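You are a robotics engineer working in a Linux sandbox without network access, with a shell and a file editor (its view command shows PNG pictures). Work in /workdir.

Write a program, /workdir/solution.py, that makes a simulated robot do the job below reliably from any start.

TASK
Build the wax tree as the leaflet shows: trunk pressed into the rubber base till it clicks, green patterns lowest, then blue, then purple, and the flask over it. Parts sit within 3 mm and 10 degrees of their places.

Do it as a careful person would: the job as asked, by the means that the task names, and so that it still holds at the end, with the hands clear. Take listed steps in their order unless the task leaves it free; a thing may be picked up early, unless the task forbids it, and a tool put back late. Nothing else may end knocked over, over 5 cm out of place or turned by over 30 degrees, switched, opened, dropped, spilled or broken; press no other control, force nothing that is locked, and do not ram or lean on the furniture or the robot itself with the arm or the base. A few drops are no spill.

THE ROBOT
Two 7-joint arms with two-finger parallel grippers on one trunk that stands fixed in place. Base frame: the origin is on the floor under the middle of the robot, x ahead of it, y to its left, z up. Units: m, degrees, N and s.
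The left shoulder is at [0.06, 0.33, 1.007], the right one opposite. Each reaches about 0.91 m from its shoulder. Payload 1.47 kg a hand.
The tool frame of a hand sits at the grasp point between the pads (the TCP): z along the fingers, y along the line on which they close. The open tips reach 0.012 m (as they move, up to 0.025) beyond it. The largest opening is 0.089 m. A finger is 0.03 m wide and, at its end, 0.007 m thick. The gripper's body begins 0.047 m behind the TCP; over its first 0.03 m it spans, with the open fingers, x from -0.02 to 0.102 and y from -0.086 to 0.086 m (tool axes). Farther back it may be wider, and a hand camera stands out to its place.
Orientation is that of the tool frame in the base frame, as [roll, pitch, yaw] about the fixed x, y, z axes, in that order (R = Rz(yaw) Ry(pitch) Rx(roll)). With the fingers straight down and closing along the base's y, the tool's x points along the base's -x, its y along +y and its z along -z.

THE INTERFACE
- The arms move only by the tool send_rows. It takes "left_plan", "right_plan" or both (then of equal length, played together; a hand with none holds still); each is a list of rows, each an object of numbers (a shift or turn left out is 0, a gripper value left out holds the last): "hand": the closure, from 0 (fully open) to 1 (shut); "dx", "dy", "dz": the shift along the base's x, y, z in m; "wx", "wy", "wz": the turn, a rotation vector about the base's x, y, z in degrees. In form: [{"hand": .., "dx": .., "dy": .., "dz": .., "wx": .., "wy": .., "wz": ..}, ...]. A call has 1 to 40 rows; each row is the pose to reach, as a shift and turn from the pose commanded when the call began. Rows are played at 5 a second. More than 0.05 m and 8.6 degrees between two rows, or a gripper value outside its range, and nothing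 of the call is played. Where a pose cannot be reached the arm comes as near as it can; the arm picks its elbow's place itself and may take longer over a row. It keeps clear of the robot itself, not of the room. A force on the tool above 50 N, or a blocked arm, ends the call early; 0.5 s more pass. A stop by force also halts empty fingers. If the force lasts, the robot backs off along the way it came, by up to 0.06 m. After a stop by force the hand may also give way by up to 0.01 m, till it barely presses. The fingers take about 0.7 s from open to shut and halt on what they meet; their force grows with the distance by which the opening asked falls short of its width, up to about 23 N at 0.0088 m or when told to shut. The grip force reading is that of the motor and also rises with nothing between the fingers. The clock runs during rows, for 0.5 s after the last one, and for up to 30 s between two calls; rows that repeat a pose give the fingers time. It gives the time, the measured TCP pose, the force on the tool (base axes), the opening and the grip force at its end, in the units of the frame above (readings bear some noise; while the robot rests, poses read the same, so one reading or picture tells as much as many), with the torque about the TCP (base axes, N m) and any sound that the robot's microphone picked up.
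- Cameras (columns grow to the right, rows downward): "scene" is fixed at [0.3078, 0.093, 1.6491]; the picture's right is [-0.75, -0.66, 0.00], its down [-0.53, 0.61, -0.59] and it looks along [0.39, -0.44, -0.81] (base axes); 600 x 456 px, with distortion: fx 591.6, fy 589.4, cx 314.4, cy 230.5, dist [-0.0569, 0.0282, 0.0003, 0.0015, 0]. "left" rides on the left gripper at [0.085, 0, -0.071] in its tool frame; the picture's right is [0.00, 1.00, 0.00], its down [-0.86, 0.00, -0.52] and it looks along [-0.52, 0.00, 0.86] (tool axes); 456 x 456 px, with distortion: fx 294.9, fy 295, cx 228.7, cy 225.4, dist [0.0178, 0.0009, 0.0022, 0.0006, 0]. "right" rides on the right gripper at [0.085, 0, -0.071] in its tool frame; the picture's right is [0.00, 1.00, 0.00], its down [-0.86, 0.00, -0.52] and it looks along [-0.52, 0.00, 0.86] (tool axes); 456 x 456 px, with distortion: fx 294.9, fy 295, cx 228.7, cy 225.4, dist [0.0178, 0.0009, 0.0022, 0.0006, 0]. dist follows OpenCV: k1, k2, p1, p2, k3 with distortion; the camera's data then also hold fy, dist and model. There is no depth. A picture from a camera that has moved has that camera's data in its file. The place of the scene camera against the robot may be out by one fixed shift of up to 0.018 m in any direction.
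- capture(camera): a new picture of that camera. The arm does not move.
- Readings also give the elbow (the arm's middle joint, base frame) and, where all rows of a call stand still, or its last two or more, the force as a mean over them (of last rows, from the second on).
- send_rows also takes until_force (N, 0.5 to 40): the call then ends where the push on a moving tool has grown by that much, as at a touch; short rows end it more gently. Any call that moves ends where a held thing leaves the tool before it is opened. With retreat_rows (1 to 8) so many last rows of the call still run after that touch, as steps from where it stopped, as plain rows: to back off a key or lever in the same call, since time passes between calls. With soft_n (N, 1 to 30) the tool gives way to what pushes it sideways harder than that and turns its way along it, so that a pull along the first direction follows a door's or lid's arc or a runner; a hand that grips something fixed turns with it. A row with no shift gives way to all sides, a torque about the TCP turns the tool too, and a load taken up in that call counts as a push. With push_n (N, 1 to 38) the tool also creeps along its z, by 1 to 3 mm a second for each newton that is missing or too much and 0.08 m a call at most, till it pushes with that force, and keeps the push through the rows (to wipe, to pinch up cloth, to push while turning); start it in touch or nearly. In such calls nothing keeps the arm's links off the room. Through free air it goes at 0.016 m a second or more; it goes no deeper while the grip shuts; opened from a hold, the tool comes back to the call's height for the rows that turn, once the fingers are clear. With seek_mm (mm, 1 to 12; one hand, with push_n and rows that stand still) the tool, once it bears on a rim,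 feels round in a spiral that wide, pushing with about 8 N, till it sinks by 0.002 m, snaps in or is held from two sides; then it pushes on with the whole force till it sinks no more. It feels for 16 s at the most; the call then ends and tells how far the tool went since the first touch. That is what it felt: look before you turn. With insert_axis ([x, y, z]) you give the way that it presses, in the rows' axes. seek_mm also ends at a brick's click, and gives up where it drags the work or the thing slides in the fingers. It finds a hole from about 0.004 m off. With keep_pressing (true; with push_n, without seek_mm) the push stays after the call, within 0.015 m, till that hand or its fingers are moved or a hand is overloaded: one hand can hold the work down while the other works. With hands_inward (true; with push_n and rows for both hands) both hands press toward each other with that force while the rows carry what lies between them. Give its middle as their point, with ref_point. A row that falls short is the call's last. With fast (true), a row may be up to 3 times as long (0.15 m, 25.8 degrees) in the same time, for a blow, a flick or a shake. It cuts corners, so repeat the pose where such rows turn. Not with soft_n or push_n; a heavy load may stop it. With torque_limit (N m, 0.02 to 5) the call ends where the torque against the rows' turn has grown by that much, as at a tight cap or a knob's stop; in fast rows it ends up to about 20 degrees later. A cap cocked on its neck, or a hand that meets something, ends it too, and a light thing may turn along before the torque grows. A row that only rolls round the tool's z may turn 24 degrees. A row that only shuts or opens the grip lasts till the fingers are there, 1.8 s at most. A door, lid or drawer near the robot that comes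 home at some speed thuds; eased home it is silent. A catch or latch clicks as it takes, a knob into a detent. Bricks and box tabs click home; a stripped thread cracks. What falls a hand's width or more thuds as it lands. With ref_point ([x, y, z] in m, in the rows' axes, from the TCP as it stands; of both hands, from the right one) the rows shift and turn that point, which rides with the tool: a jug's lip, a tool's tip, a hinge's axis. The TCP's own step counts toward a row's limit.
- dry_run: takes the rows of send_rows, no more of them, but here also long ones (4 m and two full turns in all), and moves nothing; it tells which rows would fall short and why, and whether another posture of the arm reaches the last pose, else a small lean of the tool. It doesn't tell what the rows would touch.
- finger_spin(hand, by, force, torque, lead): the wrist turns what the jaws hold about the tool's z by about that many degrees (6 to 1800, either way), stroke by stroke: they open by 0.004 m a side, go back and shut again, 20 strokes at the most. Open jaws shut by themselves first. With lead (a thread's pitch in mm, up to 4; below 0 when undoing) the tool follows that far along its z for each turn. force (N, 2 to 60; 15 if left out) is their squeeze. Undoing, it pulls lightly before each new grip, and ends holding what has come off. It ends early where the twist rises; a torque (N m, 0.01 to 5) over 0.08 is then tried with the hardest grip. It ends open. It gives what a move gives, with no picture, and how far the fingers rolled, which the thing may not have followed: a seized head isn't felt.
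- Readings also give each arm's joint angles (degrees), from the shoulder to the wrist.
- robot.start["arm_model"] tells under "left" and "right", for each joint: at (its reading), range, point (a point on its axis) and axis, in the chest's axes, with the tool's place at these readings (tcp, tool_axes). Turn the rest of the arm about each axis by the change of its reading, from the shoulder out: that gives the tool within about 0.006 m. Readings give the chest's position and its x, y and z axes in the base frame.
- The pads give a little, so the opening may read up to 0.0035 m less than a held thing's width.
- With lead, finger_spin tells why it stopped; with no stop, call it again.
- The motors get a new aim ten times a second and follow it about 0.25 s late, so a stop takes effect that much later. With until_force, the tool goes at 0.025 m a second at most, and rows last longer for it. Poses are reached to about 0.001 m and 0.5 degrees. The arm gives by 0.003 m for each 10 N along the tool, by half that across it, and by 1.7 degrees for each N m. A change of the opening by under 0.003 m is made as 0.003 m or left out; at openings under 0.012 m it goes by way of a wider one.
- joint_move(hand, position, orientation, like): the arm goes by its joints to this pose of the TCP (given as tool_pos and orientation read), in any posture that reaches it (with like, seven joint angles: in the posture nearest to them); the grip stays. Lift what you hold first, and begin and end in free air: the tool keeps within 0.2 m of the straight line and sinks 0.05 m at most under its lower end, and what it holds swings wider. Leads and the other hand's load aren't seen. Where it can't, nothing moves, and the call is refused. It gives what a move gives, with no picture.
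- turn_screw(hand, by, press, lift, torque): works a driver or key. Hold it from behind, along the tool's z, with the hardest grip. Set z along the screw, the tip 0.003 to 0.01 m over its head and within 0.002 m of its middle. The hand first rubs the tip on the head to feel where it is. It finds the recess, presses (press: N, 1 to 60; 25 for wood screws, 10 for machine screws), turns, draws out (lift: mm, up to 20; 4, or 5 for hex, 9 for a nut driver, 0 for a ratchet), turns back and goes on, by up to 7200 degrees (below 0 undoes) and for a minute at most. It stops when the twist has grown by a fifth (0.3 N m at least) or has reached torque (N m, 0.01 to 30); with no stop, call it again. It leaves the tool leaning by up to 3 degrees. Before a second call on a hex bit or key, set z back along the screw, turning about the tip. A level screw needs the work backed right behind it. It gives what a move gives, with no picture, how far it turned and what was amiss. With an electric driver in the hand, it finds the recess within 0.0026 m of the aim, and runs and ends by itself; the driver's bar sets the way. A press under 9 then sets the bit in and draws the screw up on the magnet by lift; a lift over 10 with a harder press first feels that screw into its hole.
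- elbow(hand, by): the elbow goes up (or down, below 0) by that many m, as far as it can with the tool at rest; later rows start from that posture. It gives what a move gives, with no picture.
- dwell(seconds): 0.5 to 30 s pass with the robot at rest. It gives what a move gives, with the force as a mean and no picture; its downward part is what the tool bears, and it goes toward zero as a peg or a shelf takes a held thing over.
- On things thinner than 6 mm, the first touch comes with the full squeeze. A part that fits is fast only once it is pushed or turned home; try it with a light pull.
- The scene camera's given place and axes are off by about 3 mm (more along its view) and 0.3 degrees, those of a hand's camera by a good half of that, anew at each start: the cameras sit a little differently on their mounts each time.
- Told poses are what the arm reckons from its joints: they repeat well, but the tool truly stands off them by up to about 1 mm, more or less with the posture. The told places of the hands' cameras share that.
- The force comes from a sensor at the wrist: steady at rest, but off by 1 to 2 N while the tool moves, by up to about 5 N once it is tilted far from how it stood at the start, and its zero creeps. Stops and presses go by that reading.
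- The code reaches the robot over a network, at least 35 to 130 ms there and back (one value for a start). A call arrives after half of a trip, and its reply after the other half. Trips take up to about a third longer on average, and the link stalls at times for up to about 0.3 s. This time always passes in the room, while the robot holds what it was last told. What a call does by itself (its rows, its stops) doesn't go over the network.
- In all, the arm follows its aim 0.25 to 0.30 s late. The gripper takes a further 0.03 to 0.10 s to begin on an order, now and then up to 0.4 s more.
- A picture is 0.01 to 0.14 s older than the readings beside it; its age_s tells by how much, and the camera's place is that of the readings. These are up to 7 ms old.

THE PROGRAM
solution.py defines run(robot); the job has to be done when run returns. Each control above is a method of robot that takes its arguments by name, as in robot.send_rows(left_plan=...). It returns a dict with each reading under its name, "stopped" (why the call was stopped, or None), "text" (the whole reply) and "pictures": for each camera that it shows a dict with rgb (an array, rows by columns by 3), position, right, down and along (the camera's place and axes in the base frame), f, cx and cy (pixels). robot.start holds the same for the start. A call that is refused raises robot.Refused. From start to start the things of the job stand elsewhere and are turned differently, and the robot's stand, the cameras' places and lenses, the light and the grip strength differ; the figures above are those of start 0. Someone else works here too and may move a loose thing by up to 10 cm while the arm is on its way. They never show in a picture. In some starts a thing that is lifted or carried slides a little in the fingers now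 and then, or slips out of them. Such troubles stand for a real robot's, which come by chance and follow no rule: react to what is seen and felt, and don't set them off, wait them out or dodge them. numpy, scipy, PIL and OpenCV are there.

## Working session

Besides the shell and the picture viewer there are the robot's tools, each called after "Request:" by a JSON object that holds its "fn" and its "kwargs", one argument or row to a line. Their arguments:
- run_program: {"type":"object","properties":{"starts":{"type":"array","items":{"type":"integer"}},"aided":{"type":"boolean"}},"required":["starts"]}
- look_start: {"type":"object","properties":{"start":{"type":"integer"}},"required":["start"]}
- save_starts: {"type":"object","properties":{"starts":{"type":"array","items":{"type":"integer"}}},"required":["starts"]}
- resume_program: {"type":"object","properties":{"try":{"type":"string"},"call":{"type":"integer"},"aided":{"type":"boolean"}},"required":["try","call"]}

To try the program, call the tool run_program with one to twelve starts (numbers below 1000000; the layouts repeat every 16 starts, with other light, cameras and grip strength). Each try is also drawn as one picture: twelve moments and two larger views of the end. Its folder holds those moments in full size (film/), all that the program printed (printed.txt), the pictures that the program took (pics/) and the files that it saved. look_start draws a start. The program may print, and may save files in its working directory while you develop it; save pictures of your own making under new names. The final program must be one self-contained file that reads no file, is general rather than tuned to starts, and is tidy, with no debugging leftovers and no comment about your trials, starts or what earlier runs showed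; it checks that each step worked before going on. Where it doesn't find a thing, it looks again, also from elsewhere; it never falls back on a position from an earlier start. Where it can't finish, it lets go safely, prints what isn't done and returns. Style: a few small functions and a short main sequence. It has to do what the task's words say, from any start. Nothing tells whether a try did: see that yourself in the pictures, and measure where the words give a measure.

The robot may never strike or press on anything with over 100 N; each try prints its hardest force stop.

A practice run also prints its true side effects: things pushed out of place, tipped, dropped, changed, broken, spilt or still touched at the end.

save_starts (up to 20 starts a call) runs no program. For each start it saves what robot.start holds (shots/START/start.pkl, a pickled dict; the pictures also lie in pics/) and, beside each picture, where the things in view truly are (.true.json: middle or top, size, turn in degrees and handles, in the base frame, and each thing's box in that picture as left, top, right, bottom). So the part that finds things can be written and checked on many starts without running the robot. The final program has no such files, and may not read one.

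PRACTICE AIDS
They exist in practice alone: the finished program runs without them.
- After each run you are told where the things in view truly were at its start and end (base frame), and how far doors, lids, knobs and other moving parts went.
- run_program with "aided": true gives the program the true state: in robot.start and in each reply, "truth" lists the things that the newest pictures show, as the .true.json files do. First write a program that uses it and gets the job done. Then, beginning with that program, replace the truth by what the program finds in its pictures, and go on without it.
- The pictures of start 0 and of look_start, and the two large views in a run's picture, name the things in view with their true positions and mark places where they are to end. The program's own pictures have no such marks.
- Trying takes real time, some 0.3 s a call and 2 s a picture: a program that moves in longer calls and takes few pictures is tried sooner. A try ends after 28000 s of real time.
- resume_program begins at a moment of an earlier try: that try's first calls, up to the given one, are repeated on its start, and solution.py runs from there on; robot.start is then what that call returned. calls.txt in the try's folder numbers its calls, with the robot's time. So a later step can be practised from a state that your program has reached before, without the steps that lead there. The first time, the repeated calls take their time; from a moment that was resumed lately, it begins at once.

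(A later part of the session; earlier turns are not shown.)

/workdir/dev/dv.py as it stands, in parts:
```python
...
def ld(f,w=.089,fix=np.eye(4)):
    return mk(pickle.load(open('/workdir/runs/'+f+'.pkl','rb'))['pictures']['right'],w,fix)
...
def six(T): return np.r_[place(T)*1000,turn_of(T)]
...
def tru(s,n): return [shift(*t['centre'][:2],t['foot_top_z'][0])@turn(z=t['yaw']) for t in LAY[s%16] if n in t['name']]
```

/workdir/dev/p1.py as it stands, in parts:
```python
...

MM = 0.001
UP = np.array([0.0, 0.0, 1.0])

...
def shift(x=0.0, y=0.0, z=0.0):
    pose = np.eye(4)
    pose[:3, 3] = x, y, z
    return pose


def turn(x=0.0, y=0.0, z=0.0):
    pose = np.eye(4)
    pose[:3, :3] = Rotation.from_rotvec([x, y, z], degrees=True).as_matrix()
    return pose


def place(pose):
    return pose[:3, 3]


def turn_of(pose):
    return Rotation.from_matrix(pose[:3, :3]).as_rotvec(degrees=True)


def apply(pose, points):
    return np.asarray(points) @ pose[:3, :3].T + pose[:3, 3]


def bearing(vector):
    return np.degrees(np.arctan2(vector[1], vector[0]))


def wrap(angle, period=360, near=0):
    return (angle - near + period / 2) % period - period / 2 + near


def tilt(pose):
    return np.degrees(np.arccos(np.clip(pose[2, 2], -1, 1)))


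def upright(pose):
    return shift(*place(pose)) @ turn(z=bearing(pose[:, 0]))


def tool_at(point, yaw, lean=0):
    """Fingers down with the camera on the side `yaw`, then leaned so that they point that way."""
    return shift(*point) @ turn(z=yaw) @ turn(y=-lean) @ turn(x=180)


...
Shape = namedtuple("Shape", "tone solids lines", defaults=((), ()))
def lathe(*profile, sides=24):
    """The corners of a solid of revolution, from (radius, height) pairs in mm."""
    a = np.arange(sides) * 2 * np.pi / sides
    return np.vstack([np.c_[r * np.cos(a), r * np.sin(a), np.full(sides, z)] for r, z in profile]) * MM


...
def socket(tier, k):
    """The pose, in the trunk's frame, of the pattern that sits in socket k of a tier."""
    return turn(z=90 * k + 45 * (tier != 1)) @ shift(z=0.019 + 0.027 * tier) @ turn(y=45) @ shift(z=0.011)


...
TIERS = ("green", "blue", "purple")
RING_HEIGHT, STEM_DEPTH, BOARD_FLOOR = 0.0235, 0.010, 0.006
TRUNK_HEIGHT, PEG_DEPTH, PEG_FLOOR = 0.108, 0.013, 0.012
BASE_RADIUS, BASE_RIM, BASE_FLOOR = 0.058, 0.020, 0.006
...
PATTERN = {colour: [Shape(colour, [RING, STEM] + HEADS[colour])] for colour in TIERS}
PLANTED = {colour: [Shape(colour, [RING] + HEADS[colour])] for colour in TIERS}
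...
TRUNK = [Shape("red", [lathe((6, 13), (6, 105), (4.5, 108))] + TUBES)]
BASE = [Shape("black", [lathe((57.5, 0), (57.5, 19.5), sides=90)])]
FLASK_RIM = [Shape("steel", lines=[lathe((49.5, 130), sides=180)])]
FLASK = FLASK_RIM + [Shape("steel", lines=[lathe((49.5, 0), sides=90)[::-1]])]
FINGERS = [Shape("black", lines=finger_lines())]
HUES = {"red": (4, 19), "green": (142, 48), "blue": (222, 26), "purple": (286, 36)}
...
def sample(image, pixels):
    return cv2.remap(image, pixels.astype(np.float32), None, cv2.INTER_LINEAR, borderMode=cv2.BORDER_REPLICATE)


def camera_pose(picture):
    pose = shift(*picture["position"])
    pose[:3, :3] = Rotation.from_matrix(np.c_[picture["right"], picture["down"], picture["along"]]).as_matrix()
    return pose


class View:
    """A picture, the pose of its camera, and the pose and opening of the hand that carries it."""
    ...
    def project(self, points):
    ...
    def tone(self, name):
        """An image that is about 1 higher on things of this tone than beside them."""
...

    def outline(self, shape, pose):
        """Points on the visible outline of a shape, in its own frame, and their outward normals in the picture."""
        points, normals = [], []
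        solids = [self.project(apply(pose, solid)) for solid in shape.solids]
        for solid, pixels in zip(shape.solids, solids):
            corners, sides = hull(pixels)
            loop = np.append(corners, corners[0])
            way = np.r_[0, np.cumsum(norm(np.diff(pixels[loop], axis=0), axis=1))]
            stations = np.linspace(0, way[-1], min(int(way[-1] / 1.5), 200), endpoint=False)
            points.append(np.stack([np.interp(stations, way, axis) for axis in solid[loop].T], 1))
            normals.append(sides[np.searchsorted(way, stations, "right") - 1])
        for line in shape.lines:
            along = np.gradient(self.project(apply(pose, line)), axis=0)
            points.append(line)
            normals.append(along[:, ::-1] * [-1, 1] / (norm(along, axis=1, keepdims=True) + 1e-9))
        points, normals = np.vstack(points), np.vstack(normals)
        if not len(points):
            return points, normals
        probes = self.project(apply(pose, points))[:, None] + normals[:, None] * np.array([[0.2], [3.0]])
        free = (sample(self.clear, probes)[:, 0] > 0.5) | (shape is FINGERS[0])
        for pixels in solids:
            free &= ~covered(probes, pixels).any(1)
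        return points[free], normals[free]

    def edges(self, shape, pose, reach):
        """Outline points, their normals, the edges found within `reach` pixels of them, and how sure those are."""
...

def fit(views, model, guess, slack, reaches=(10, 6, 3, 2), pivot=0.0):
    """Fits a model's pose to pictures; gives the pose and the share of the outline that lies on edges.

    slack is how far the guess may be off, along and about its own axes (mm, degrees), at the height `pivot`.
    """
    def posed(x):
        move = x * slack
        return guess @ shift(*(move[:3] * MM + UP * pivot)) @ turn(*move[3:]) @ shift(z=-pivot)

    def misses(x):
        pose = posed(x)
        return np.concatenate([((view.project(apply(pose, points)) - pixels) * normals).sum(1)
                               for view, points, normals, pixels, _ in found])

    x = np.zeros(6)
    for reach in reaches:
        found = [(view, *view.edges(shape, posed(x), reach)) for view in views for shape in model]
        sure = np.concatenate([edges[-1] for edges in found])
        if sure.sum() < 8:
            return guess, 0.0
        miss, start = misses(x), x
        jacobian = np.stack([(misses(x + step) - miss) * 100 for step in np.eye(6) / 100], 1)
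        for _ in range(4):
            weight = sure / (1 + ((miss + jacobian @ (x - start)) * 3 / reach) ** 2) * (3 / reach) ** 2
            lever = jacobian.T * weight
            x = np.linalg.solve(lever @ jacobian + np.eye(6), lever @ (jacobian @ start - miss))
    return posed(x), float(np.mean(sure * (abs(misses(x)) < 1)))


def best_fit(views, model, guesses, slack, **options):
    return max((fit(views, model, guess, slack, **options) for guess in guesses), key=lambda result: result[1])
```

View /workdir/v/m.png

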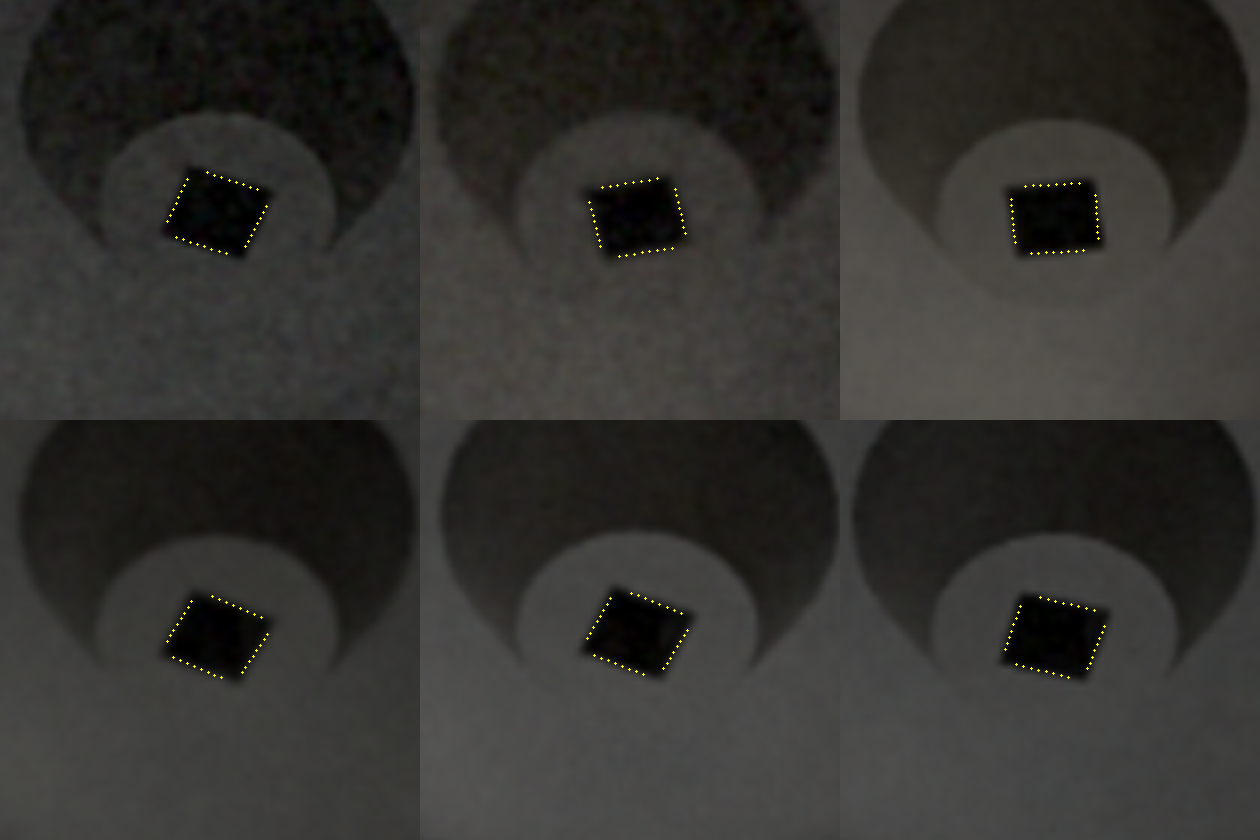

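```bash
cd /workdir/dev; df -h /workdir | tail -1; ls ../runs/008_start1/pics | head -8; python - <<'E'
s=open('p1.py').read()
s=s.replace('''BASE = [Shape("black", [lathe((57.5, 0), (57.5, 19.5), sides=90)])]
FLASK_RIM = [Shape("steel", lines=[lathe((49.5, 130), sides=180)])]
FLASK = FLASK_RIM + [Shape("steel", lines=[lathe((49.5, 0), sides=90)[::-1]])]
''','''BASE = [Shape("black", [lathe((58, 0), (58, 20), sides=90)])]
HOLE = [Shape("black", lines=[apply(turn(z=90 * k), np.linspace((3.9, -3, 25), (3.9, 3, 25), 20) * MM)
                              for k in range(4)])]
TREE = TRUNK + [Shape("black", [BASE[0].solids[0] - UP * PEG_FLOOR])]
FLASK_RIM = [Shape("steel", lines=[lathe((49, 130), sides=180)])]
FLASK = FLASK_RIM + [Shape("steel", lines=[lathe((49, 0), sides=90)[::-1]])]
''')
s=s.replace('''    def outline(self, shape, pose):''','''    def spots(self, tone, height, inner, outer):
        """Places at this height where a tone fills the inner radius and not the outer one, the clearest first."""
        grid = np.dstack([*np.mgrid[0.40:1.0:CELL, -0.92:0.20:CELL]])
        grid = np.dstack([grid, np.full(grid.shape[:2], height)])
        pixels = self.project(grid)
        level = np.where(sample(self.clear, pixels) > 0.5, sample(self.tone(tone), pixels), np.nan)
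        votes = 0
        for way in lathe((1 / CELL, 0), sides=32)[:, :2]:
            within, beyond = (np.roll(level, (way * radius).round().astype(int), (0, 1)) for radius in (inner, outer))
            votes += np.nan_to_num(np.clip(within - beyond, 0, 1)) / 32
        votes = cv2.GaussianBlur(votes, (0, 0), 1)
        peaks = (votes == cv2.dilate(votes, np.ones((19, 19)))) & (votes > 0.3)
        return grid[peaks][np.argsort(-votes[peaks])][:8]

    def outline(self, shape, pose):''')
s=s.replace("MM = 0.001\n","MM, CELL = 0.001, 0.002\n")
s=s.replace("def fit(views, model,","def fit(view, model,").replace("Fits a model's pose to pictures;","Fits a model's pose to a picture;")
s=s.replace('''        pose = posed(x)
        return np.concatenate([((view.project(apply(pose, points)) - pixels) * normals).sum(1)
                               for view, points, normals, pixels, _ in found])
''','''        return ((view.project(apply(posed(x), points)) - pixels) * normals).sum(1)
''')
s=s.replace('''        found = [(view, *view.edges(shape, posed(x), reach)) for view in views for shape in model]
        sure = np.concatenate([edges[-1] for edges in found])
''','''        found = [view.edges(shape, posed(x), reach) for shape in model]
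        points, normals, pixels, sure = map(np.concatenate, zip(*found))
''')
s=s.replace("def best_fit(views,","def best_fit(view,").replace("fit(views, model, guess, slack, **options)","fit(view, model, guess, slack, **options)")
open('p1.py','w').write(s)
E
cat > c5.py <<'E'
from dv import *
import time
TABLE=.74
P={'base':(BASE,0,('black',.02,53,63),[0]),'sprue trunk':(TRUNK,.007,('red',.065,4,28),range(0,90,22)),'flask':(FLASK_RIM,0,('steel',.13,45,54),[0]),
 'band':(PLANTED['green'],.006,('green',.031,2,17),range(0,180,45)),'signet':(PLANTED['blue'],.006,('blue',.031,2,17),range(0,180,45)),'bezel':(PLANTED['purple'],.006,('purple',.031,2,17),range(0,180,45))}
for s in [1,4,7,8,12,13]:
    v=ld(f'008_start{s}/b0'); T,q=fit(v,FINGERS,v.tool,[2,2,2,0,0,0]); fix=inv(inv(v.tool)@T)
    V=[ld(f'008_start{s}/sv{i}',fix=fix) for i in range(3)]
    for n,(M,foot,mark,yaws) in P.items():
        print(s,n[:6],end=' '); t0=time.time()
        for v in V:
            for p in v.spots(mark[0],TABLE+mark[1],*mark[2:]):
                T,q=best_fit(v,M,[shift(*p[:2],TABLE+foot)@turn(z=a) for a in yaws],[8,8,1,0,0,30],reaches=(6,4,2,2))
                d=min((six(inv(g)@T) for g in tru(s,n)),key=lambda d:norm(d[:2])); e=norm(d[:2])
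                print(f'{q:.2f}:{e:.0f}/{wrap(d[5],90):.0f}' if e<15 else f'X{q:.2f}@{p[0]:.2f}',end=' ')
            print('|',end=' ')
        print()
E
python c5.py
```

```text
/dev/vda        252G  1.7G   80G   3% /
000_left.json
000_left.png
000_right.json
000_right.png
000_scene.json
000_scene.png
005_right.json
005_right.png
1 base 1.00:3/1 X0.46@0.97 X0.08@1.00 X0.45@0.80 X0.47@0.40 X0.17@0.44 X0.24@0.79 X0.17@0.44 | 1.00:4/-1 X0.41@0.86 X0.30@0.97 X0.25@0.80 X0.17@0.98 X0.19@1.00 X0.13@0.45 X0.16@0.44 | 1.00:5/3 X0.42@0.86 X0.29@0.97 X0.35@0.94 X0.18@0.80 X0.09@0.45 X0.27@0.98 X0.14@0.44 | 
1 sprue  X0.10@0.92 X0.32@0.99 X0.00@0.99 X0.00@0.96 X0.21@0.58 X0.09@0.80 | X0.14@0.93 X0.00@0.99 0.52:8/36 X0.00@0.96 X0.30@1.00 | 0.99:3/0 X0.11@0.93 X0.00@0.99 | 
1 flask X0.53@0.69 X0.30@0.48 X0.39@0.87 X0.39@0.76 X0.57@0.45 X0.27@0.48 X0.31@0.76 X0.26@0.66 | X0.70@0.69 0.96:2/-33 X0.43@0.77 X0.36@0.87 X0.42@0.88 X0.36@0.48 X0.35@0.48 X0.32@0.65 | X0.66@0.69 0.98:3/-19 X0.29@0.90 X0.43@0.76 X0.36@0.48 X0.33@0.88 X0.39@0.90 X0.24@0.48 | 
1 band 0.96:4/-1 1.00:4/-3 0.97:4/-1 0.99:4/-3 X0.00@0.99 | 0.96:5/-0 0.95:5/-0 1.00:5/-1 | 0.94:6/-0 | 
1 signet X0.34@0.94 X0.29@0.95 0.93:3/0 X0.73@0.97 0.91:5/1 0.94:4/-4 X0.59@0.92 0.92:5/3 | X0.42@0.94 X0.35@0.95 X0.87@0.98 0.94:4/-3 0.91:5/-4 X0.64@0.92 0.90:6/-3 0.95:5/-1 | X0.44@0.98 X0.34@0.94 X0.38@0.95 X0.50@0.92 0.92:5/-0 | 
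1 bezel 0.88:4/3 0.86:4/0 0.86:4/-1 X0.41@0.93 X0.33@0.97 0.84:5/-8 X0.41@0.93 X0.40@0.96 | X0.44@0.96 X0.42@0.94 0.90:5/-6 0.92:5/-4 X0.48@0.97 0.94:5/0 X0.45@0.93 0.93:6/-2 | X0.36@0.96 X0.31@0.94 X0.83@0.97 0.88:5/-1 X0.69@0.93 | 
4 base 1.00:1/-30 X0.00@0.99 X0.27@0.79 X0.27@0.98 X0.10@0.45 X0.14@0.96 X0.14@0.44 X0.13@0.44 | 1.00:0/-34 X0.26@0.67 X0.00@0.40 X0.17@0.99 X0.02@0.97 X0.49@1.00 X0.11@0.45 X0.14@0.44 | 1.00:2/-25 X0.32@0.70 X0.18@0.67 X0.00@0.40 X0.37@1.00 X0.04@0.98 X0.08@0.45 X0.04@0.44 | 
4 sprue  X0.19@0.92 X0.00@0.92 X0.00@0.98 X0.09@0.58 X0.00@0.80 | X0.11@0.96 X0.22@0.92 0.47:9/-45 X0.00@0.98 X0.00@0.92 | 0.97:1/1 X0.17@0.96 X0.08@0.98 X0.00@0.92 X0.32@0.90 | 
4 flask X0.42@0.68 X0.19@0.88 X0.63@0.45 X0.23@0.48 X0.25@0.64 X0.33@0.75 X0.43@0.90 X0.26@0.65 | X0.65@0.68 X0.36@0.67 X0.36@0.90 X0.26@0.88 X0.23@0.86 X0.22@0.89 X0.25@0.65 X0.21@0.48 | X0.50@0.68 0.96:0/-12 X0.31@0.90 X0.22@0.48 X0.24@0.87 X0.22@0.90 X0.18@0.89 X0.23@0.88 | 
4 band 0.95:1/3 0.96:1/-2 0.93:1/4 0.87:1/3 | 0.83:3/6 0.83:2/6 1.00:1/-2 | | 
4 signet 0.82:1/-1 0.83:0/2 0.86:0/3 0.83:1/-1 | X0.62@0.96 X0.35@0.99 X0.42@0.98 0.82:3/18 0.82:3/3 0.78:2/4 0.93:2/-7 | X0.36@0.99 X0.36@0.98 X0.66@0.95 | 
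4 bezel 0.89:0/1 0.80:1/-3 0.92:1/1 0.81:0/-3 X0.00@0.97 | X0.37@0.97 X0.47@0.96 X0.35@1.00 0.86:2/0 0.86:1/2 0.83:2/-1 0.86:2/-2 X0.53@1.00 | X0.43@0.96 X0.45@0.97 X0.46@1.00 X0.45@1.00 | 
7 base 1.00:2/-29 X0.00@1.00 X0.19@0.79 X0.11@0.45 X0.13@0.44 X0.14@0.44 X0.13@0.95 | 1.00:3/-31 X0.38@0.84 X0.35@0.78 X0.37@0.96 X0.29@0.94 X0.17@0.97 X0.19@0.44 X0.03@0.44 | 1.00:4/-27 X0.28@0.84 X0.13@0.96 X0.18@0.78 X0.11@0.97 X0.15@0.44 X0.13@0.44 X0.16@0.98 | 
7 sprue  X0.26@0.97 X0.00@0.94 X0.00@0.80 X0.00@0.58 | X0.10@0.92 X0.24@0.97 0.35:12/-43 X0.00@0.98 X0.00@0.94 | 0.97:2/0 X0.15@0.92 X0.22@0.97 X0.00@0.98 X0.00@0.94 | 
7 flask X0.51@0.67 X0.20@0.75 X0.20@0.88 X0.59@0.45 X0.24@0.64 X0.30@0.89 X0.26@0.66 X0.16@0.48 | X0.72@0.67 0.87:2/-39 X0.26@0.75 X0.22@0.87 X0.19@0.90 X0.24@0.89 X0.27@0.88 X0.20@0.90 | X0.55@0.67 0.96:2/-22 X0.45@0.75 X0.37@0.87 X0.23@0.90 X0.20@0.90 X0.18@0.49 X0.19@0.88 | 
7 band 1.00:3/-1 1.00:3/-1 1.00:3/-1 0.96:3/-1 | 0.95:4/4 0.93:4/4 1.00:3/-1 | | 
7 signet 0.97:3/-2 0.96:3/-2 0.87:3/-1 0.92:3/-1 | 0.90:4/1 X0.35@0.94 0.85:4/1 X0.58@0.97 X0.39@0.95 X0.57@0.92 0.88:4/1 0.96:5/2 | X0.35@0.95 X0.78@0.97 X0.32@0.94 X0.61@0.92 | 
7 bezel 0.91:2/2 0.88:3/-0 0.94:2/-1 0.78:3/-6 | X0.37@0.97 X0.33@0.92 0.97:3/-2 0.96:3/0 X0.47@0.96 X0.45@0.93 0.90:4/0 0.92:4/1 | X0.47@0.96 X0.43@0.93 X0.46@0.96 X0.40@0.92 | 
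8 base 1.00:2/11 X0.27@0.93 X0.05@1.00 X0.24@0.92 X0.47@0.40 X0.12@0.89 X0.21@0.79 X0.44@0.90 | 1.00:1/4 X0.39@0.90 X0.37@0.93 X0.44@0.78 X0.27@0.73 X0.07@1.00 X0.09@0.44 X0.22@0.92 | 1.00:3/10 X0.29@0.77 X0.37@0.91 X0.26@0.92 X0.27@0.93 X0.14@0.44 X0.15@0.73 X0.14@0.44 | 
8 sprue  X0.21@0.88 0.93:2/2 X0.18@0.88 0.96:2/1 X0.00@0.92 X0.00@0.87 X0.08@0.58 | 1.00:2/0 X0.15@0.89 X0.21@0.88 X0.00@0.92 X0.00@0.87 | X0.15@0.89 0.98:2/-0 X0.00@0.92 X0.00@0.87 | 
8 flask X0.55@0.71 X0.37@0.86 X0.28@0.84 X0.60@0.45 X0.26@0.69 X0.32@0.67 X0.33@0.75 X0.23@0.48 | X0.71@0.71 0.86:1/-34 X0.36@0.71 X0.42@0.84 X0.47@0.86 X0.39@0.87 X0.31@0.69 X0.29@0.67 | X0.61@0.71 0.97:2/8 X0.36@0.71 X0.36@0.84 X0.16@0.87 X0.33@0.84 X0.24@0.49 X0.32@0.86 | 
8 band 0.93:2/2 0.90:2/-2 0.86:2/0 0.89:2/1 | 0.96:1/3 0.95:2/2 0.91:2/3 0.93:2/2 | | 
8 signet 0.96:3/-5 X0.41@0.91 0.95:2/-1 X0.49@0.88 0.91:2/-0 0.91:3/-0 X0.69@0.93 | X0.77@0.93 X0.37@0.91 X0.44@0.90 X0.60@0.88 0.94:3/-1 0.92:2/-1 0.86:2/-0 0.82:3/1 | X0.71@0.93 X0.36@0.91 X0.39@0.90 X0.53@0.88 1.00:3/43 | 
8 bezel X0.33@0.92 0.91:2/-1 0.92:2/-1 0.95:2/-1 X0.58@0.95 0.94:2/2 X0.48@0.89 X0.82@0.89 | X0.65@0.95 X0.42@0.92 X0.38@0.89 X0.43@0.89 X0.55@0.92 0.87:2/-1 0.87:2/-1 0.87:2/-1 | X0.61@0.95 X0.45@0.92 X0.39@0.89 X0.48@0.92 0.83:2/2 X0.41@0.89 X0.00@0.95 | 
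12 base 1.00:2/5 X0.18@1.00 X0.27@0.79 X0.19@0.91 X0.23@0.95 X0.14@0.43 X0.14@0.44 X0.49@0.40 | 1.00:1/5 X0.50@0.91 X0.34@0.83 X0.40@0.99 X0.19@0.44 X0.19@0.44 X0.22@0.94 X0.00@1.00 | 1.00:2/8 X0.37@0.98 X0.43@0.91 X0.26@0.84 X0.25@0.95 X0.12@0.45 X0.03@0.44 X0.20@0.95 | 
12 sprue  X0.10@0.94 X0.22@0.86 X0.00@0.95 X0.00@0.88 X0.15@0.58 X0.00@0.80 | X0.15@0.94 0.99:1/0 X0.18@0.86 X0.00@0.95 X0.00@0.88 | 0.95:2/0 X0.10@0.94 X0.00@0.95 | 
12 flask X0.57@0.66 X0.35@0.89 X0.31@0.63 X0.39@0.91 X0.38@0.75 X0.56@0.45 X0.29@0.89 X0.28@0.62 | X0.66@0.66 0.99:0/24 X0.52@0.89 X0.34@0.79 X0.35@0.63 X0.17@0.86 X0.21@0.87 X0.18@0.88 | X0.60@0.66 0.91:1/37 X0.44@0.79 X0.49@0.91 X0.20@0.88 X0.24@0.48 X0.20@0.85 X0.31@0.89 | 
12 band 0.96:1/-2 0.96:1/-3 0.97:1/0 1.00:1/-2 | 0.97:1/-3 0.88:2/-1 | 0.82:2/1 | 
12 signet 1.00:2/-5 1.00:1/-4 X0.37@0.97 0.97:2/-1 X0.40@0.96 1.00:1/-1 | X0.41@0.97 X0.81@0.99 X0.38@0.96 X0.58@0.94 0.91:1/-4 0.87:2/3 0.94:1/2 0.99:2/-11 | X0.34@0.97 X0.30@0.96 X0.56@0.94 X0.87@0.99 0.90:3/-12 | 
12 bezel X0.30@0.98 X0.34@0.95 0.95:2/1 X0.64@0.98 0.96:1/0 0.98:1/-0 0.98:2/0 X0.80@0.95 | X0.63@0.98 X0.40@0.98 X0.36@0.95 X0.56@0.94 X0.50@0.99 0.94:1/-2 0.97:1/3 0.95:2/-0 | X0.39@0.99 X0.36@0.94 X0.68@0.98 X0.46@0.98 X0.42@0.95 X0.27@0.99 | 
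13 base 1.00:2/-4 X0.34@0.84 X0.00@1.00 X0.24@0.79 X0.51@0.40 X0.14@0.44 X0.10@0.45 X0.15@0.44 | 1.00:1/-7 X0.36@0.90 X0.26@0.84 X0.17@0.68 X0.08@1.00 X0.00@0.42 X0.15@0.44 X0.10@0.45 | 1.00:3/1 X0.44@0.91 X0.25@0.84 X0.17@0.44 X0.09@0.42 X0.39@0.42 X0.05@0.44 | 
13 sprue  X0.35@0.99 X0.42@0.59 X0.00@0.97 X0.00@0.80 X0.13@0.58 | 0.95:1/-1 X0.12@0.97 X0.37@0.99 X0.00@0.97 | X0.18@0.97 0.99:2/-0 X0.00@0.97 X0.23@0.99 X0.20@0.97 | 
13 flask X0.48@0.72 X0.49@0.79 X0.29@0.68 X0.25@0.67 X0.55@0.45 X0.34@0.75 X0.30@0.91 X0.18@0.48 | X0.75@0.72 0.89:0/-8 X0.43@0.79 X0.25@0.67 X0.32@0.68 X0.28@0.91 X0.27@0.91 X0.51@0.94 | X0.63@0.72 0.98:1/-7 X0.31@0.79 X0.32@0.90 X0.18@0.49 X0.44@0.93 X0.28@0.92 X0.48@0.93 | 
13 band 0.98:1/-0 1.00:0/-1 0.98:1/1 0.92:2/-1 | 0.92:2/1 0.83:2/-2 0.89:3/-2 0.94:2/-3 | | 
13 signet 0.91:1/1 0.95:2/-0 0.94:2/-1 0.97:2/3 | 0.90:1/1 0.94:1/1 X0.57@0.97 0.94:2/-0 0.92:2/-0 X0.42@1.00 X0.34@1.00 | X0.58@0.97 X0.33@1.00 X0.32@1.00 | 
13 bezel 0.96:2/-1 0.88:1/-2 1.00:1/2 0.88:1/1 | 1.00:2/0 1.00:2/-1 1.00:2/-1 X0.34@0.98 0.96:2/-1 X0.45@0.98 | X0.46@0.98 X0.42@0.98 | 
```

```bash
cd /workdir/dev; cat > p2.py <<'E'


# ---------------------------------------------------------------- the arm

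SHOULDER = np.array([0.06, -0.33])
TABLE, CLEARANCE, SURVEY_HEIGHT = 0.74, 0.185, 0.38


class Setback(Exception):
    """A step did not work out."""


def rows_for(way, spin, step):
    count = int(np.clip(np.ceil(max(norm(way) / step, norm(spin) / 8)), 1, 38))
    return [dict(zip(("dx", "dy", "dz", "wx", "wy", "wz"), (np.r_[way, spin] * min(i / count, 1)).tolist()))
            for i in range(1, count + 2)]


class Arm:
    """The right arm and its camera; `aim` is the pose last commanded and `tool` the one last measured."""

    def __init__(self, robot):
        self.robot = robot
        self.note(robot.start)
        self.aim = self.tool
        self.mount = inv(self.tool) @ camera_pose(robot.start["pictures"]["right"])

    def note(self, reply):
        self.tool = shift(*reply["right_tool_pos"])
        self.tool[:3, :3] = Rotation.from_euler("xyz", reply["right_orientation"], degrees=True).as_matrix()
        self.opening, self.force = reply["right_gripper_width"], np.array(reply["right_force"])
        self.heard = reply.get("heard") or ""
        return reply["stopped"]

    def look(self):
        picture = self.robot.capture(camera="right")["pictures"]["right"]
        return View(picture, self.tool @ self.mount, self.tool, self.opening)

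    def calibrate(self):
        """Corrects the camera's mount by where the open fingers show in its picture."""
        fingers, score = fit(self.look(), FINGERS, self.tool, [2, 2, 2, 0, 0, 0], (16, 10, 6, 3, 2))
        if score < 0.7:
            raise Setback("the fingers can't be made out")
        self.mount = inv(fingers) @ self.tool @ self.mount

    def grip(self, opening):
        self.note(self.robot.send_rows(right_plan=[{"hand": max(1 - opening / 0.0895, 0)}] * 3))

    def move(self, goal, step=0.04, **stop):
        """Goes straight to a pose, never turning the wrist through its stop; tells whether it was halted."""
        swing = bearing(goal[:, 0]) - bearing(self.aim[:, 0])
        start, way = self.aim, place(goal) - place(self.aim)
        if abs(swing) > 150:
            halfway = shift(*(place(start) + way / 2)) @ turn(z=swing / 2) @ shift(*-place(start)) @ start
            return self.move(halfway, step, **stop) or self.move(goal, step, **stop)
        spin = turn_of(goal @ inv(start))
        halted = self.note(self.robot.send_rows(right_plan=rows_for(way, spin, step), **stop))
        self.aim = self.tool if halted else goal
        if halted and stop:
            self.aim = shift(*way * ((place(self.tool) - place(start)) @ way / (way @ way))) @ start
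        return bool(halted)

    def rise(self, height=CLEARANCE):
        if self.aim[2, 3] < TABLE + height - 0.002:
            self.move(at_height(self.aim, TABLE + height))

    def travel(self, goal, height=CLEARANCE):
        """Goes to a pose by way of a height at which nothing stands."""
        self.rise(height)
        self.move(at_height(goal, max(goal[2, 3], TABLE + height)))
        self.move(goal, 0.025)

    def survey(self, x, y):
        """Takes a relaxed posture from which the camera looks down on the table."""
        self.rise(SURVEY_HEIGHT - 0.12)
        goal = tool_at((x, y, TABLE + SURVEY_HEIGHT), 0, 35)
        angles = Rotation.from_matrix(goal[:3, :3]).as_euler("xyz", degrees=True)
        halted = self.note(self.robot.joint_move(hand="right", position=place(goal).tolist(),
                                                 orientation=angles.tolist(), like=[0, 0, 0, 100, 0, 45, 0]))
        self.aim = self.tool if halted else goal


def at_height(pose, z):
    return shift(z=z - pose[2, 3]) @ pose


def heading(pose):
    """The direction in which the arm reaches out to a pose."""
    return bearing(place(pose)[:2] - SHOULDER)


# ---------------------------------------------------------------- handling

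class Part:
    """A thing of the job: its model, the height of its foot, the mark that shows it from afar, and its pose."""

    def __init__(self, name, model, foot, mark, side):
        self.name, self.model, self.foot, self.mark, self.side = name, model, foot, mark, side
        self.pose = self.in_hand = None

    def find(self, arm, allowed=lambda spot: True):
        tone, height, inner, outer = self.mark
        for x, y in product((0.62, 0.54), sorted((-0.2, -0.4, -0.6), key=lambda y: abs(y - self.side))):
            arm.survey(x, y)
            view = arm.look()
            for spot in filter(allowed, view.spots(tone, TABLE + height, inner, outer)[:, :2]):
                guesses = [shift(*spot, TABLE + self.foot) @ turn(z=yaw) for yaw in range(0, 180, 22)]
                pose, score = best_fit(view, self.model, guesses, [8, 8, 1, 0, 0, 30], reaches=(6, 4, 2, 2))
                if score > 0.75:
                    self.pose, self.side = pose, y
                    return
        raise Setback(f"no {self.name} can be found")

    def track(self, view, slack, **options):
        """Follows the part in a new picture; tells whether it is still there."""
        pose, score = fit(view, self.model, self.pose, slack, **options)
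        if score > 0.45:
            self.pose = pose
        return score > 0.45


def take(arm, part, grip_for, opening, slack, hover=0.03, **options):
    arm.grip(opening)
    arm.travel(shift(z=hover) @ grip_for(part.pose))
    if not part.track(arm.look(), slack, reaches=(14, 10, 6, 3, 2), **options):
        raise Setback(f"the {part.name} has moved")
    goal = grip_for(part.pose)
    arm.move(shift(z=hover - 0.008) @ goal)
    if arm.move(goal, 0.004, until_force=6):
        raise Setback(f"the hand met something at the {part.name}")
    arm.grip(0)
    if arm.opening < 0.004:
        raise Setback(f"the fingers missed the {part.name}")
    part.in_hand = inv(arm.tool) @ part.pose


def insert(arm, part, slack, host, host_slack, seat, depth, force, pivot):
    """Brings the held part over its seat, a pose in the host's frame, and pushes it in along its axis."""
    def tool_for(height):
        return host.pose @ seat @ shift(*nudge, height) @ inv(part.in_hand)

    nudge = np.zeros(2)
    for i, nudge in enumerate(np.array([(0, 0), (0, 0), (1, 0), (-1, 0), (0, 0), (2, 0), (-2, 0), (0, 1), (0, -1), (1, 1), (-1, -1), (1, -1), (-1, 1)]) * 0.8 * MM):
        view = arm.look()
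        part.pose = arm.tool @ part.in_hand
        if not part.track(view, slack, pivot=pivot) or arm.opening < 0.004:
            raise Setback(f"the {part.name} slipped")
        if not host.track(view, host_slack):
            raise Setback(f"the {host.name} has moved")
        part.in_hand = inv(arm.tool) @ part.pose
        arm.move(tool_for(depth + 0.003), 0.005)
        if i == 0:
            continue
        arm.move(tool_for(-0.004), MM, until_force=force)
        probe(arm, part, slack, host, host_slack, seat, pivot, nudge)
        if (inv(host.pose @ seat) @ arm.tool @ part.in_hand)[2, 3] < depth * 0.45:
            return
        arm.move(tool_for(depth + 0.006), 0.005)
    raise Setback(f"the {part.name} won't go in")


def nearest_turn(pose, period, yaw):
    """The pose turned about its own axis by whole periods, so that it heads nearest to a yaw."""
    return pose @ turn(z=wrap(bearing(pose[:, 0]), period, yaw) - bearing(pose[:, 0]))


def top_grip(pose, period, yaw):
    return tool_at(apply(pose, UP * (TRUNK_HEIGHT + 0.012)), wrap(bearing(pose[:, 0]), period, yaw))


def let_go(arm, gap=0.007):
    arm.grip(arm.opening + gap)
    arm.move(arm.aim @ shift(z=-0.03), 0.006)


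# ---------------------------------------------------------------- the job

def set_trunk(arm, tree):
    base = Part("base", BASE, 0, ("black", BASE_RIM, 53, 63), -0.4)
    trunk = Part("trunk", TRUNK, 0.007, ("red", 0.065, 4, 28), -0.6)
    base.find(arm)
    arm.travel(tool_at(place(base.pose) + UP * 0.1, 0))
    view = arm.look()
    if not base.track(view, [5, 5, 3, 0, 0, 0]):
        raise Setback("the base has moved")
    guesses = [base.pose @ turn(z=yaw) for yaw in (0, 30, 60)]
    base.pose, score = best_fit(view, HOLE, guesses, [0.5, 0.5, 0, 0, 0, 90], reaches=(3, 3, 2, 2, 2))
    base.model = BASE + HOLE
    trunk.find(arm)
    take(arm, trunk, lambda pose: top_grip(pose, 90, 0), 0.035, [5, 5, 2, 2, 2, 8], pivot=0.06)
    base.pose = nearest_turn(base.pose, 90, bearing(trunk.pose[:, 0]))
    seat = shift(z=PEG_FLOOR)
    arm.move(shift(z=0.02) @ arm.aim, 0.004)
    arm.travel(base.pose @ seat @ shift(z=0.04) @ inv(trunk.in_hand), 0.265)
    insert(arm, trunk, [2, 0.7, 2, 1, 3, 3], base, [3, 3, 2, 0, 0, 1], seat, PEG_DEPTH, 4, 0.1)
    for _ in range(25):
        if "snap" in arm.heard or arm.force[2] > 40:
            break
        arm.move(shift(z=-0.0015) @ arm.aim)
    if "snap" not in arm.heard:
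        raise Setback("the trunk didn't click")
    arm.move(shift(z=arm.tool[2, 3] - arm.aim[2, 3]) @ arm.aim)
    let_go(arm, 0.02)
    tree.pose = base.pose @ seat


TREE_SLACK = [3, 3, 2, 0.4, 0.4, 4]


def empty_sockets(arm, tree, tier):
    arm.travel(tool_at(place(tree.pose) + (-0.03, 0, 0.175), 0, 25))
    arm.grip(0.09)
    view = arm.look()
    if not tree.track(view, TREE_SLACK):
        tree.find(arm)
        raise Setback("the tree has moved")
    rings = np.array([apply(tree.pose @ socket(tier, k), [(x * MM, 0, 0.029) for x in range(-6, 7)]) for k in range(4)])
    return [k for k in range(4) if sample(view.tone(TIERS[tier]), view.project(rings))[k].mean() < 0.4]


def approach_yaw(tree, tier, k):
    """The yaw of the hand that fills a socket, counted from the arm's heading."""
    return wrap(bearing(-(tree.pose @ socket(tier, k))[:, 2]) - heading(tree.pose))


def turn_tree(arm, tree, angle, k=0, period=90):
    take(arm, tree, lambda pose: top_grip(pose @ turn(z=45 + 90 * k), period, -angle / 2), 0.025, TREE_SLACK)
    arm.move(shift(z=0.004) @ arm.aim, 0.002)
    arm.move(tool_at(place(arm.aim), bearing(arm.aim[:, 0]) + angle))
    arm.move(shift(z=-0.008) @ arm.aim, MM, until_force=3)
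    tree.pose = upright(arm.tool @ tree.in_hand)
    let_go(arm, 0.012)


def present_socket(arm, tree, tier, empty):
    """Chooses an empty socket, and turns the tree if the hand can't get at it."""
    yaws = {k: approach_yaw(tree, tier, k) for k in empty}
    first = min(empty, key=lambda k: ((k - 1) % 4 in empty, abs(wrap(yaws[k] + 70))))
    if tier < 2:
        handy = [k for k in empty if -85 < yaws[k] < 30]
        if handy:
            return handy[0]
        turn_tree(arm, tree, wrap(-68 - yaws[first]))
    elif len(empty) == 4:
        return max((k for k in empty if abs(yaws[k]) < 91), key=lambda k: abs(yaws[k]))
    elif len(empty) == 3 and abs(yaws[first] + 90) > 6:
        turn_tree(arm, tree, wrap(-90 - yaws[first]), first - 1, 180)
    return first


def set_pattern(arm, tree, tier, k):
    colour = TIERS[tier]
    pattern = Part(f"{colour} pattern", PLANTED[colour], BOARD_FLOOR, (colour, 0.031, 2, 17), -0.2)
    pattern.find(arm, lambda spot: norm(spot - SHOULDER) < 0.79 and norm(spot - place(tree.pose)[:2]) > 0.075)
    lean = -20 if tier == 2 else 0

    def grip_for(pose):
        yaw = wrap(bearing(pose[:, 0]), 180, 90)
        return tool_at(apply(pose, UP * RING_HEIGHT), yaw, lean) @ shift(-0.003, 0, -0.021)

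    take(arm, pattern, grip_for, 0.025, [5, 5, 1, 3, 3, 10], pivot=RING_HEIGHT)
    centre = apply(pattern.in_hand, UP * RING_HEIGHT) * [1, 0, 1]
    pattern.in_hand = shift(*centre) @ turn(y=180 - lean) @ shift(z=-RING_HEIGHT)
    pattern.model = PATTERN[colour]
    arm.move(shift(z=0.016) @ arm.aim, 0.004)
    arm.travel(tree.pose @ socket(tier, k) @ shift(z=0.028) @ inv(pattern.in_hand))
    insert(arm, pattern, [1.5, 0.7, 1.5, 1.5, 6, 1], tree, TREE_SLACK, socket(tier, k), STEM_DEPTH, 3, RING_HEIGHT)
    let_go(arm)


def run(robot):
    arm = Arm(robot)
    robot.send_rows(left_plan=rows_for(np.subtract((0.36, 0.36, 1.1), robot.start["left_tool_pos"]), np.zeros(3), 0.04))
    arm.survey(0.74, -0.3)
    arm.calibrate()
    tree = Part("tree", TREE, PEG_FLOOR, ("black", BASE_RIM, 53, 63), -0.4)
    set_trunk(arm, tree)
    for tier in range(3):
        for _ in range(4):
            empty = empty_sockets(arm, tree, tier)
            if empty:
                set_pattern(arm, tree, tier, present_socket(arm, tree, tier, empty))
    print(empty_sockets(arm, tree, 2))
E
cat > dbg.py <<'E'


# ================= debug tail (development builds only)
import pickle, time, traceback
np.set_printoptions(precision=2, suppress=True, linewidth=200)
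_LOG = []; _V = []; _N = [0]
def six(T): return np.r_[place(T) * 1000, turn_of(T)]
def log(*a): _LOG.append(f'c{_N[0]} ' + ' '.join(str(x) for x in a))
class _R:
    def __init__(s, r): s.r = r; s.start = r.start; s.Refused = r.Refused; s.last = None
    def __getattr__(s, n):
        def f(**k):
            _N[0] += 1; r = s.last = getattr(s.r, n)(**k)
            if r.get('stopped') or r.get('heard'): log('  !', n, (r.get('stopped') or '')[:90], r.get('heard'))
            return r
        return f
_look = Arm.look
def look(s):
    v = _look(s); r = s.robot.last; v.id = len(_V)
    _V.append(dict(picture=r['pictures']['right'], tool=s.tool, aim=s.aim, mount=s.mount, opening=s.opening, truth=r.get('truth'), fits=[], call=_N[0]))
    return v
Arm.look = look
_move = Arm.move
def move(s, goal, *a, **k):
    h = _move(s, goal, *a, **k)
    log('  mv', (place(goal) * 1000).round(1), 'yaw', round(bearing(goal[:, 0])), k or '', 'HALT' if h else '', 'err', six(inv(s.aim) @ s.tool), 'f', s.force, 'w', s.opening, np.round(s.robot.last['right_joint angles']).astype(int))
    return h
Arm.move = move
_fit = fit
def fit(view, model, guess, slack, *a, **k):
    pose, q = _fit(view, model, guess, slack, *a, **k)
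    if hasattr(view, 'id') and not _Q: _note(view, model, guess, pose, q)
    return pose, q
_Q = []
def _note(view, model, guess, pose, q):
    _V[view.id]['fits'].append(([tuple(m) for m in model], guess, pose, q))
    log('fit v%d' % view.id, '+'.join(m.tone for m in model), 'q %.2f' % q, 'at', (place(pose) * 1000).round(1), 'yaw %.1f tilt %.1f' % (bearing(pose[:, 0]), tilt(pose)), 'd', six(inv(guess) @ pose))
_best = best_fit
def best_fit(view, model, guesses, slack, **k):
    _Q.append(1); guesses = list(guesses); pose, q = _best(view, model, guesses, slack, **k); _Q.pop()
    if hasattr(view, 'id'): _note(view, model, guesses[0], pose, q)
    return pose, q
def probe(arm, part, slack, host, host_slack, seat, pivot, nudge):
    v = arm.look(); a, _ = fit(v, part.model, arm.tool @ part.in_hand, slack, pivot=pivot); b, _ = fit(v, host.model, host.pose, host_slack)
    log('PUSH', part.name, 'nudge', nudge * 1000, 'felt', six(inv(host.pose @ seat) @ arm.tool @ part.in_hand)[:3], 'host-seen', six(inv(b @ seat) @ arm.tool @ part.in_hand)[:3], 'seen', six(inv(b @ seat) @ a), 'hand', six(part.in_hand)[:3])
_run = run
def run(robot):
    t0 = time.time()
    try: _run(_R(robot))
    except Exception as e: log('EXC', traceback.format_exc()); print('EXC', repr(e))
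    print('calls', _N[0], 'pics', len(_V), 'real s', round(time.time() - t0))
    open('log.txt', 'w').write('\n'.join(_LOG) + '\n')
    for v in _V: v['picture'] = dict(v['picture'], rgb=cv2.imencode('.png', v['picture']['rgb'])[1])
    for i in range(0, len(_V), 10): pickle.dump(_V[i:i + 10], open(f'views{i // 10:02d}.pkl', 'wb'))
E
cat > mk.sh <<'E'
#!/bin/sh
# mk.sh [final|extra.py]
cd /workdir/dev
if [ "$1" = final ]; then cat p1.py p2.py > ../solution.py; else cat p1.py p2.py $1 dbg.py > ../solution.py; fi
python -c "import ast;ast.parse(open('/workdir/solution.py').read())"
E
chmod +x mk.sh; ./mk.sh
```

```text
(no output)
```

Request:
{"fn": "run_program", "kwargs": {
  "starts": [1,4,7],
  "aided": true
}}

```text
start 1: the program ran to its end; ended at 759 s after 536 calls; force stops 0; side effects: tr bezel3 is still touched; picture: runs/010_start1/film.png
truly, at the start (base frame, m): rubber sprue base middle [0.705, -0.38, 0.752], turned -90.0 degrees; wax band pattern middle [0.606, -0.135, 0.763], turned -99.0 degrees; wax band pattern middle [0.599, -0.177, 0.763], turned -99.0 degrees; wax band pattern middle [0.592, -0.218, 0.763], turned -99.0 degrees; wax band pattern middle [0.585, -0.26, 0.763], turned -99.0 degrees; wax signet pattern middle [0.651, -0.143, 0.764], turned -99.0 degrees; wax signet pattern middle [0.644, -0.184, 0.764], turned -99.0 degrees; wax signet pattern middle [0.637, -0.226, 0.764], turned -99.0 degrees; wax signet pattern middle [0.631, -0.267, 0.764], turned -99.0 degrees; wax bezel pattern middle [0.696, -0.15, 0.766], turned -99.0 degrees; wax bezel pattern middle [0.69, -0.192, 0.766], turned -99.0 degrees; wax bezel pattern middle [0.683, -0.233, 0.766], turned -99.0 degrees; wax bezel pattern middle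 [0.676, -0.275, 0.766], turned -99.0 degrees; casting flask middle [0.804, -0.509, 0.805], turned -85.0 degrees; wax sprue trunk middle [0.607, -0.591, 0.801], turned -84.0 degrees; trunk holder middle [0.607, -0.591, 0.75], turned -84.0 degrees
truly, at the end (base frame, m): rubber sprue base middle [0.718, -0.39, 0.752], turned 130.0 degrees; wax band pattern middle [0.716, -0.411, 0.791], turned -93.0 degrees; wax band pattern middle [0.719, -0.368, 0.791], turned 97.0 degrees; wax band pattern middle [0.739, -0.392, 0.791], turned -16.0 degrees; wax band pattern middle [0.696, -0.388, 0.791], turned -174.0 degrees; wax signet pattern middle [0.703, -0.373, 0.819], turned 142.0 degrees; wax signet pattern middle [0.735, -0.376, 0.819], turned 29.0 degrees; wax signet pattern middle [0.7, -0.404, 0.819], turned -151.0 degrees; wax signet pattern middle [0.732, -0.407, 0.819], turned -61.0 degrees; wax bezel pattern middle [0.658, -0.48, 0.744], turned -85.0 degrees; wax bezel pattern middle [0.689, -0.191, 0.766], turned -99.0 degrees; wax bezel pattern middle [0.741, -0.392, 0.847], turned -8.0 degrees; wax bezel pattern middle [0.695, -0.326, 0.859], turned 169.0 degrees; wax sprue trunk middle [0.718, -0.39, 0.806], turned 130.0 degrees; pattern block middle [0.64, -0.205, 0.748], turned -99.0 degrees; trunk holder middle [0.607, -0.591, 0.75], turned -84.0 degrees
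EXC Setback("the purple pattern won't go in")
calls 536 pics 132 real s 1021

start 4: the program ran to its end; ended at 701 s after 478 calls; force stops 0; side effects: tr bezel2 is still touched; picture: runs/010_start4/film.png
truly, at the start (base frame, m): rubber sprue base middle [0.688, -0.374, 0.752], turned -56.0 degrees; wax band pattern middle [0.6, -0.073, 0.763], turned -102.0 degrees; wax band pattern middle [0.592, -0.114, 0.763], turned -102.0 degrees; wax band pattern middle [0.583, -0.155, 0.763], turned -102.0 degrees; wax band pattern middle [0.575, -0.196, 0.763], turned -102.0 degrees; wax signet pattern middle [0.645, -0.082, 0.764], turned -102.0 degrees; wax signet pattern middle [0.637, -0.123, 0.764], turned -102.0 degrees; wax signet pattern middle [0.628, -0.164, 0.764], turned -102.0 degrees; wax signet pattern middle [0.62, -0.205, 0.764], turned -102.0 degrees; wax bezel pattern middle [0.69, -0.091, 0.766], turned -102.0 degrees; wax bezel pattern middle [0.682, -0.132, 0.766], turned -102.0 degrees; wax bezel pattern middle [0.673, -0.174, 0.766], turned -102.0 degrees; wax bezel pattern middle [0.665, -0.215, 0.766], turned -102.0 degrees; casting flask middle [0.68, -0.671, 0.805], turned -67.0 degrees; wax sprue trunk middle [0.599, -0.55, 0.801], turned -93.0 degrees; trunk holder middle [0.599, -0.55, 0.75], turned -93.0 degrees
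truly, at the end (base frame, m): rubber sprue base middle [0.699, -0.382, 0.752], turned 132.0 degrees; wax band pattern middle [0.697, -0.403, 0.791], turned -106.0 degrees; wax band pattern middle [0.678, -0.38, 0.791], turned 164.0 degrees; wax band pattern middle [0.72, -0.384, 0.791], turned -16.0 degrees; wax band pattern middle [0.701, -0.361, 0.791], turned 74.0 degrees; wax signet pattern middle [0.684, -0.365, 0.819], turned 142.0 degrees; wax signet pattern middle [0.682, -0.396, 0.819], turned -146.0 degrees; wax signet pattern middle [0.713, -0.399, 0.819], turned -50.0 degrees; wax signet pattern middle [0.716, -0.367, 0.819], turned 51.0 degrees; wax bezel pattern middle [0.69, -0.092, 0.766], turned -102.0 degrees; wax bezel pattern middle [0.681, -0.133, 0.766], turned -102.0 degrees; wax bezel pattern middle [0.681, -0.25, 0.86], turned -163.0 degrees; wax bezel pattern middle [0.742, -0.402, 0.761], turned 43.0 degrees; casting flask middle [0.68, -0.671, 0.805], turned -67.0 degrees; wax sprue trunk middle [0.699, -0.382, 0.806], turned 130.0 degrees; pattern block middle [0.632, -0.144, 0.748], turned -102.0 degrees
EXC Setback("the purple pattern won't go in")
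calls 478 pics 113 real s 956

start 7: the program ran to its end; ended at 594 s after 381 calls; force stops 0; side effects: none; picture: runs/010_start7/film.png
truly, at the start (base frame, m): rubber sprue base middle [0.678, -0.404, 0.752], turned -61.0 degrees; wax band pattern middle [0.626, -0.05, 0.763], turned -111.0 degrees; wax band pattern middle [0.61, -0.089, 0.763], turned -111.0 degrees; wax band pattern middle [0.595, -0.128, 0.763], turned -111.0 degrees; wax band pattern middle [0.579, -0.167, 0.763], turned -111.0 degrees; wax signet pattern middle [0.668, -0.066, 0.764], turned -111.0 degrees; wax signet pattern middle [0.653, -0.105, 0.764], turned -111.0 degrees; wax signet pattern middle [0.638, -0.145, 0.764], turned -111.0 degrees; wax signet pattern middle [0.622, -0.184, 0.764], turned -111.0 degrees; wax bezel pattern middle [0.711, -0.083, 0.766], turned -111.0 degrees; wax bezel pattern middle [0.696, -0.122, 0.766], turned -111.0 degrees; wax bezel pattern middle [0.68, -0.161, 0.766], turned -111.0 degrees; wax bezel pattern middle [0.665, -0.2, 0.766], turned -111.0 degrees; casting flask middle [0.784, -0.599, 0.805], turned -66.0 degrees; wax sprue trunk middle [0.589, -0.575, 0.801], turned -102.0 degrees; pattern block middle [0.645, -0.125, 0.748], turned -111.0 degrees
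truly, at the end (base frame, m): rubber sprue base middle [0.693, -0.415, 0.752], turned 127.0 degrees; wax band pattern middle [0.695, -0.393, 0.791], turned 94.0 degrees; wax band pattern middle [0.69, -0.436, 0.791], turned -86.0 degrees; wax band pattern middle [0.672, -0.411, 0.791], turned 161.0 degrees; wax band pattern middle [0.714, -0.417, 0.791], turned -12.0 degrees; wax signet pattern middle [0.675, -0.428, 0.819], turned -154.0 degrees; wax signet pattern middle [0.71, -0.401, 0.819], turned 49.0 degrees; wax signet pattern middle [0.679, -0.397, 0.819], turned 139.0 degrees; wax signet pattern middle [0.706, -0.433, 0.819], turned -64.0 degrees; wax bezel pattern middle [0.711, -0.083, 0.766], turned -111.0 degrees; wax bezel pattern middle [0.696, -0.122, 0.766], turned -111.0 degrees; wax bezel pattern middle [0.68, -0.161, 0.766], turned -111.0 degrees; wax bezel pattern middle [0.716, -0.417, 0.846], turned 0.0 degrees; casting flask middle [0.784, -0.599, 0.805], turned -66.0 degrees; wax sprue trunk middle [0.693, -0.415, 0.806], turned 127.0 degrees; pattern block middle [0.645, -0.125, 0.748], turned -111.0 degrees
EXC Setback('the fingers missed the purple pattern')
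calls 381 pics 78 real s 755
```

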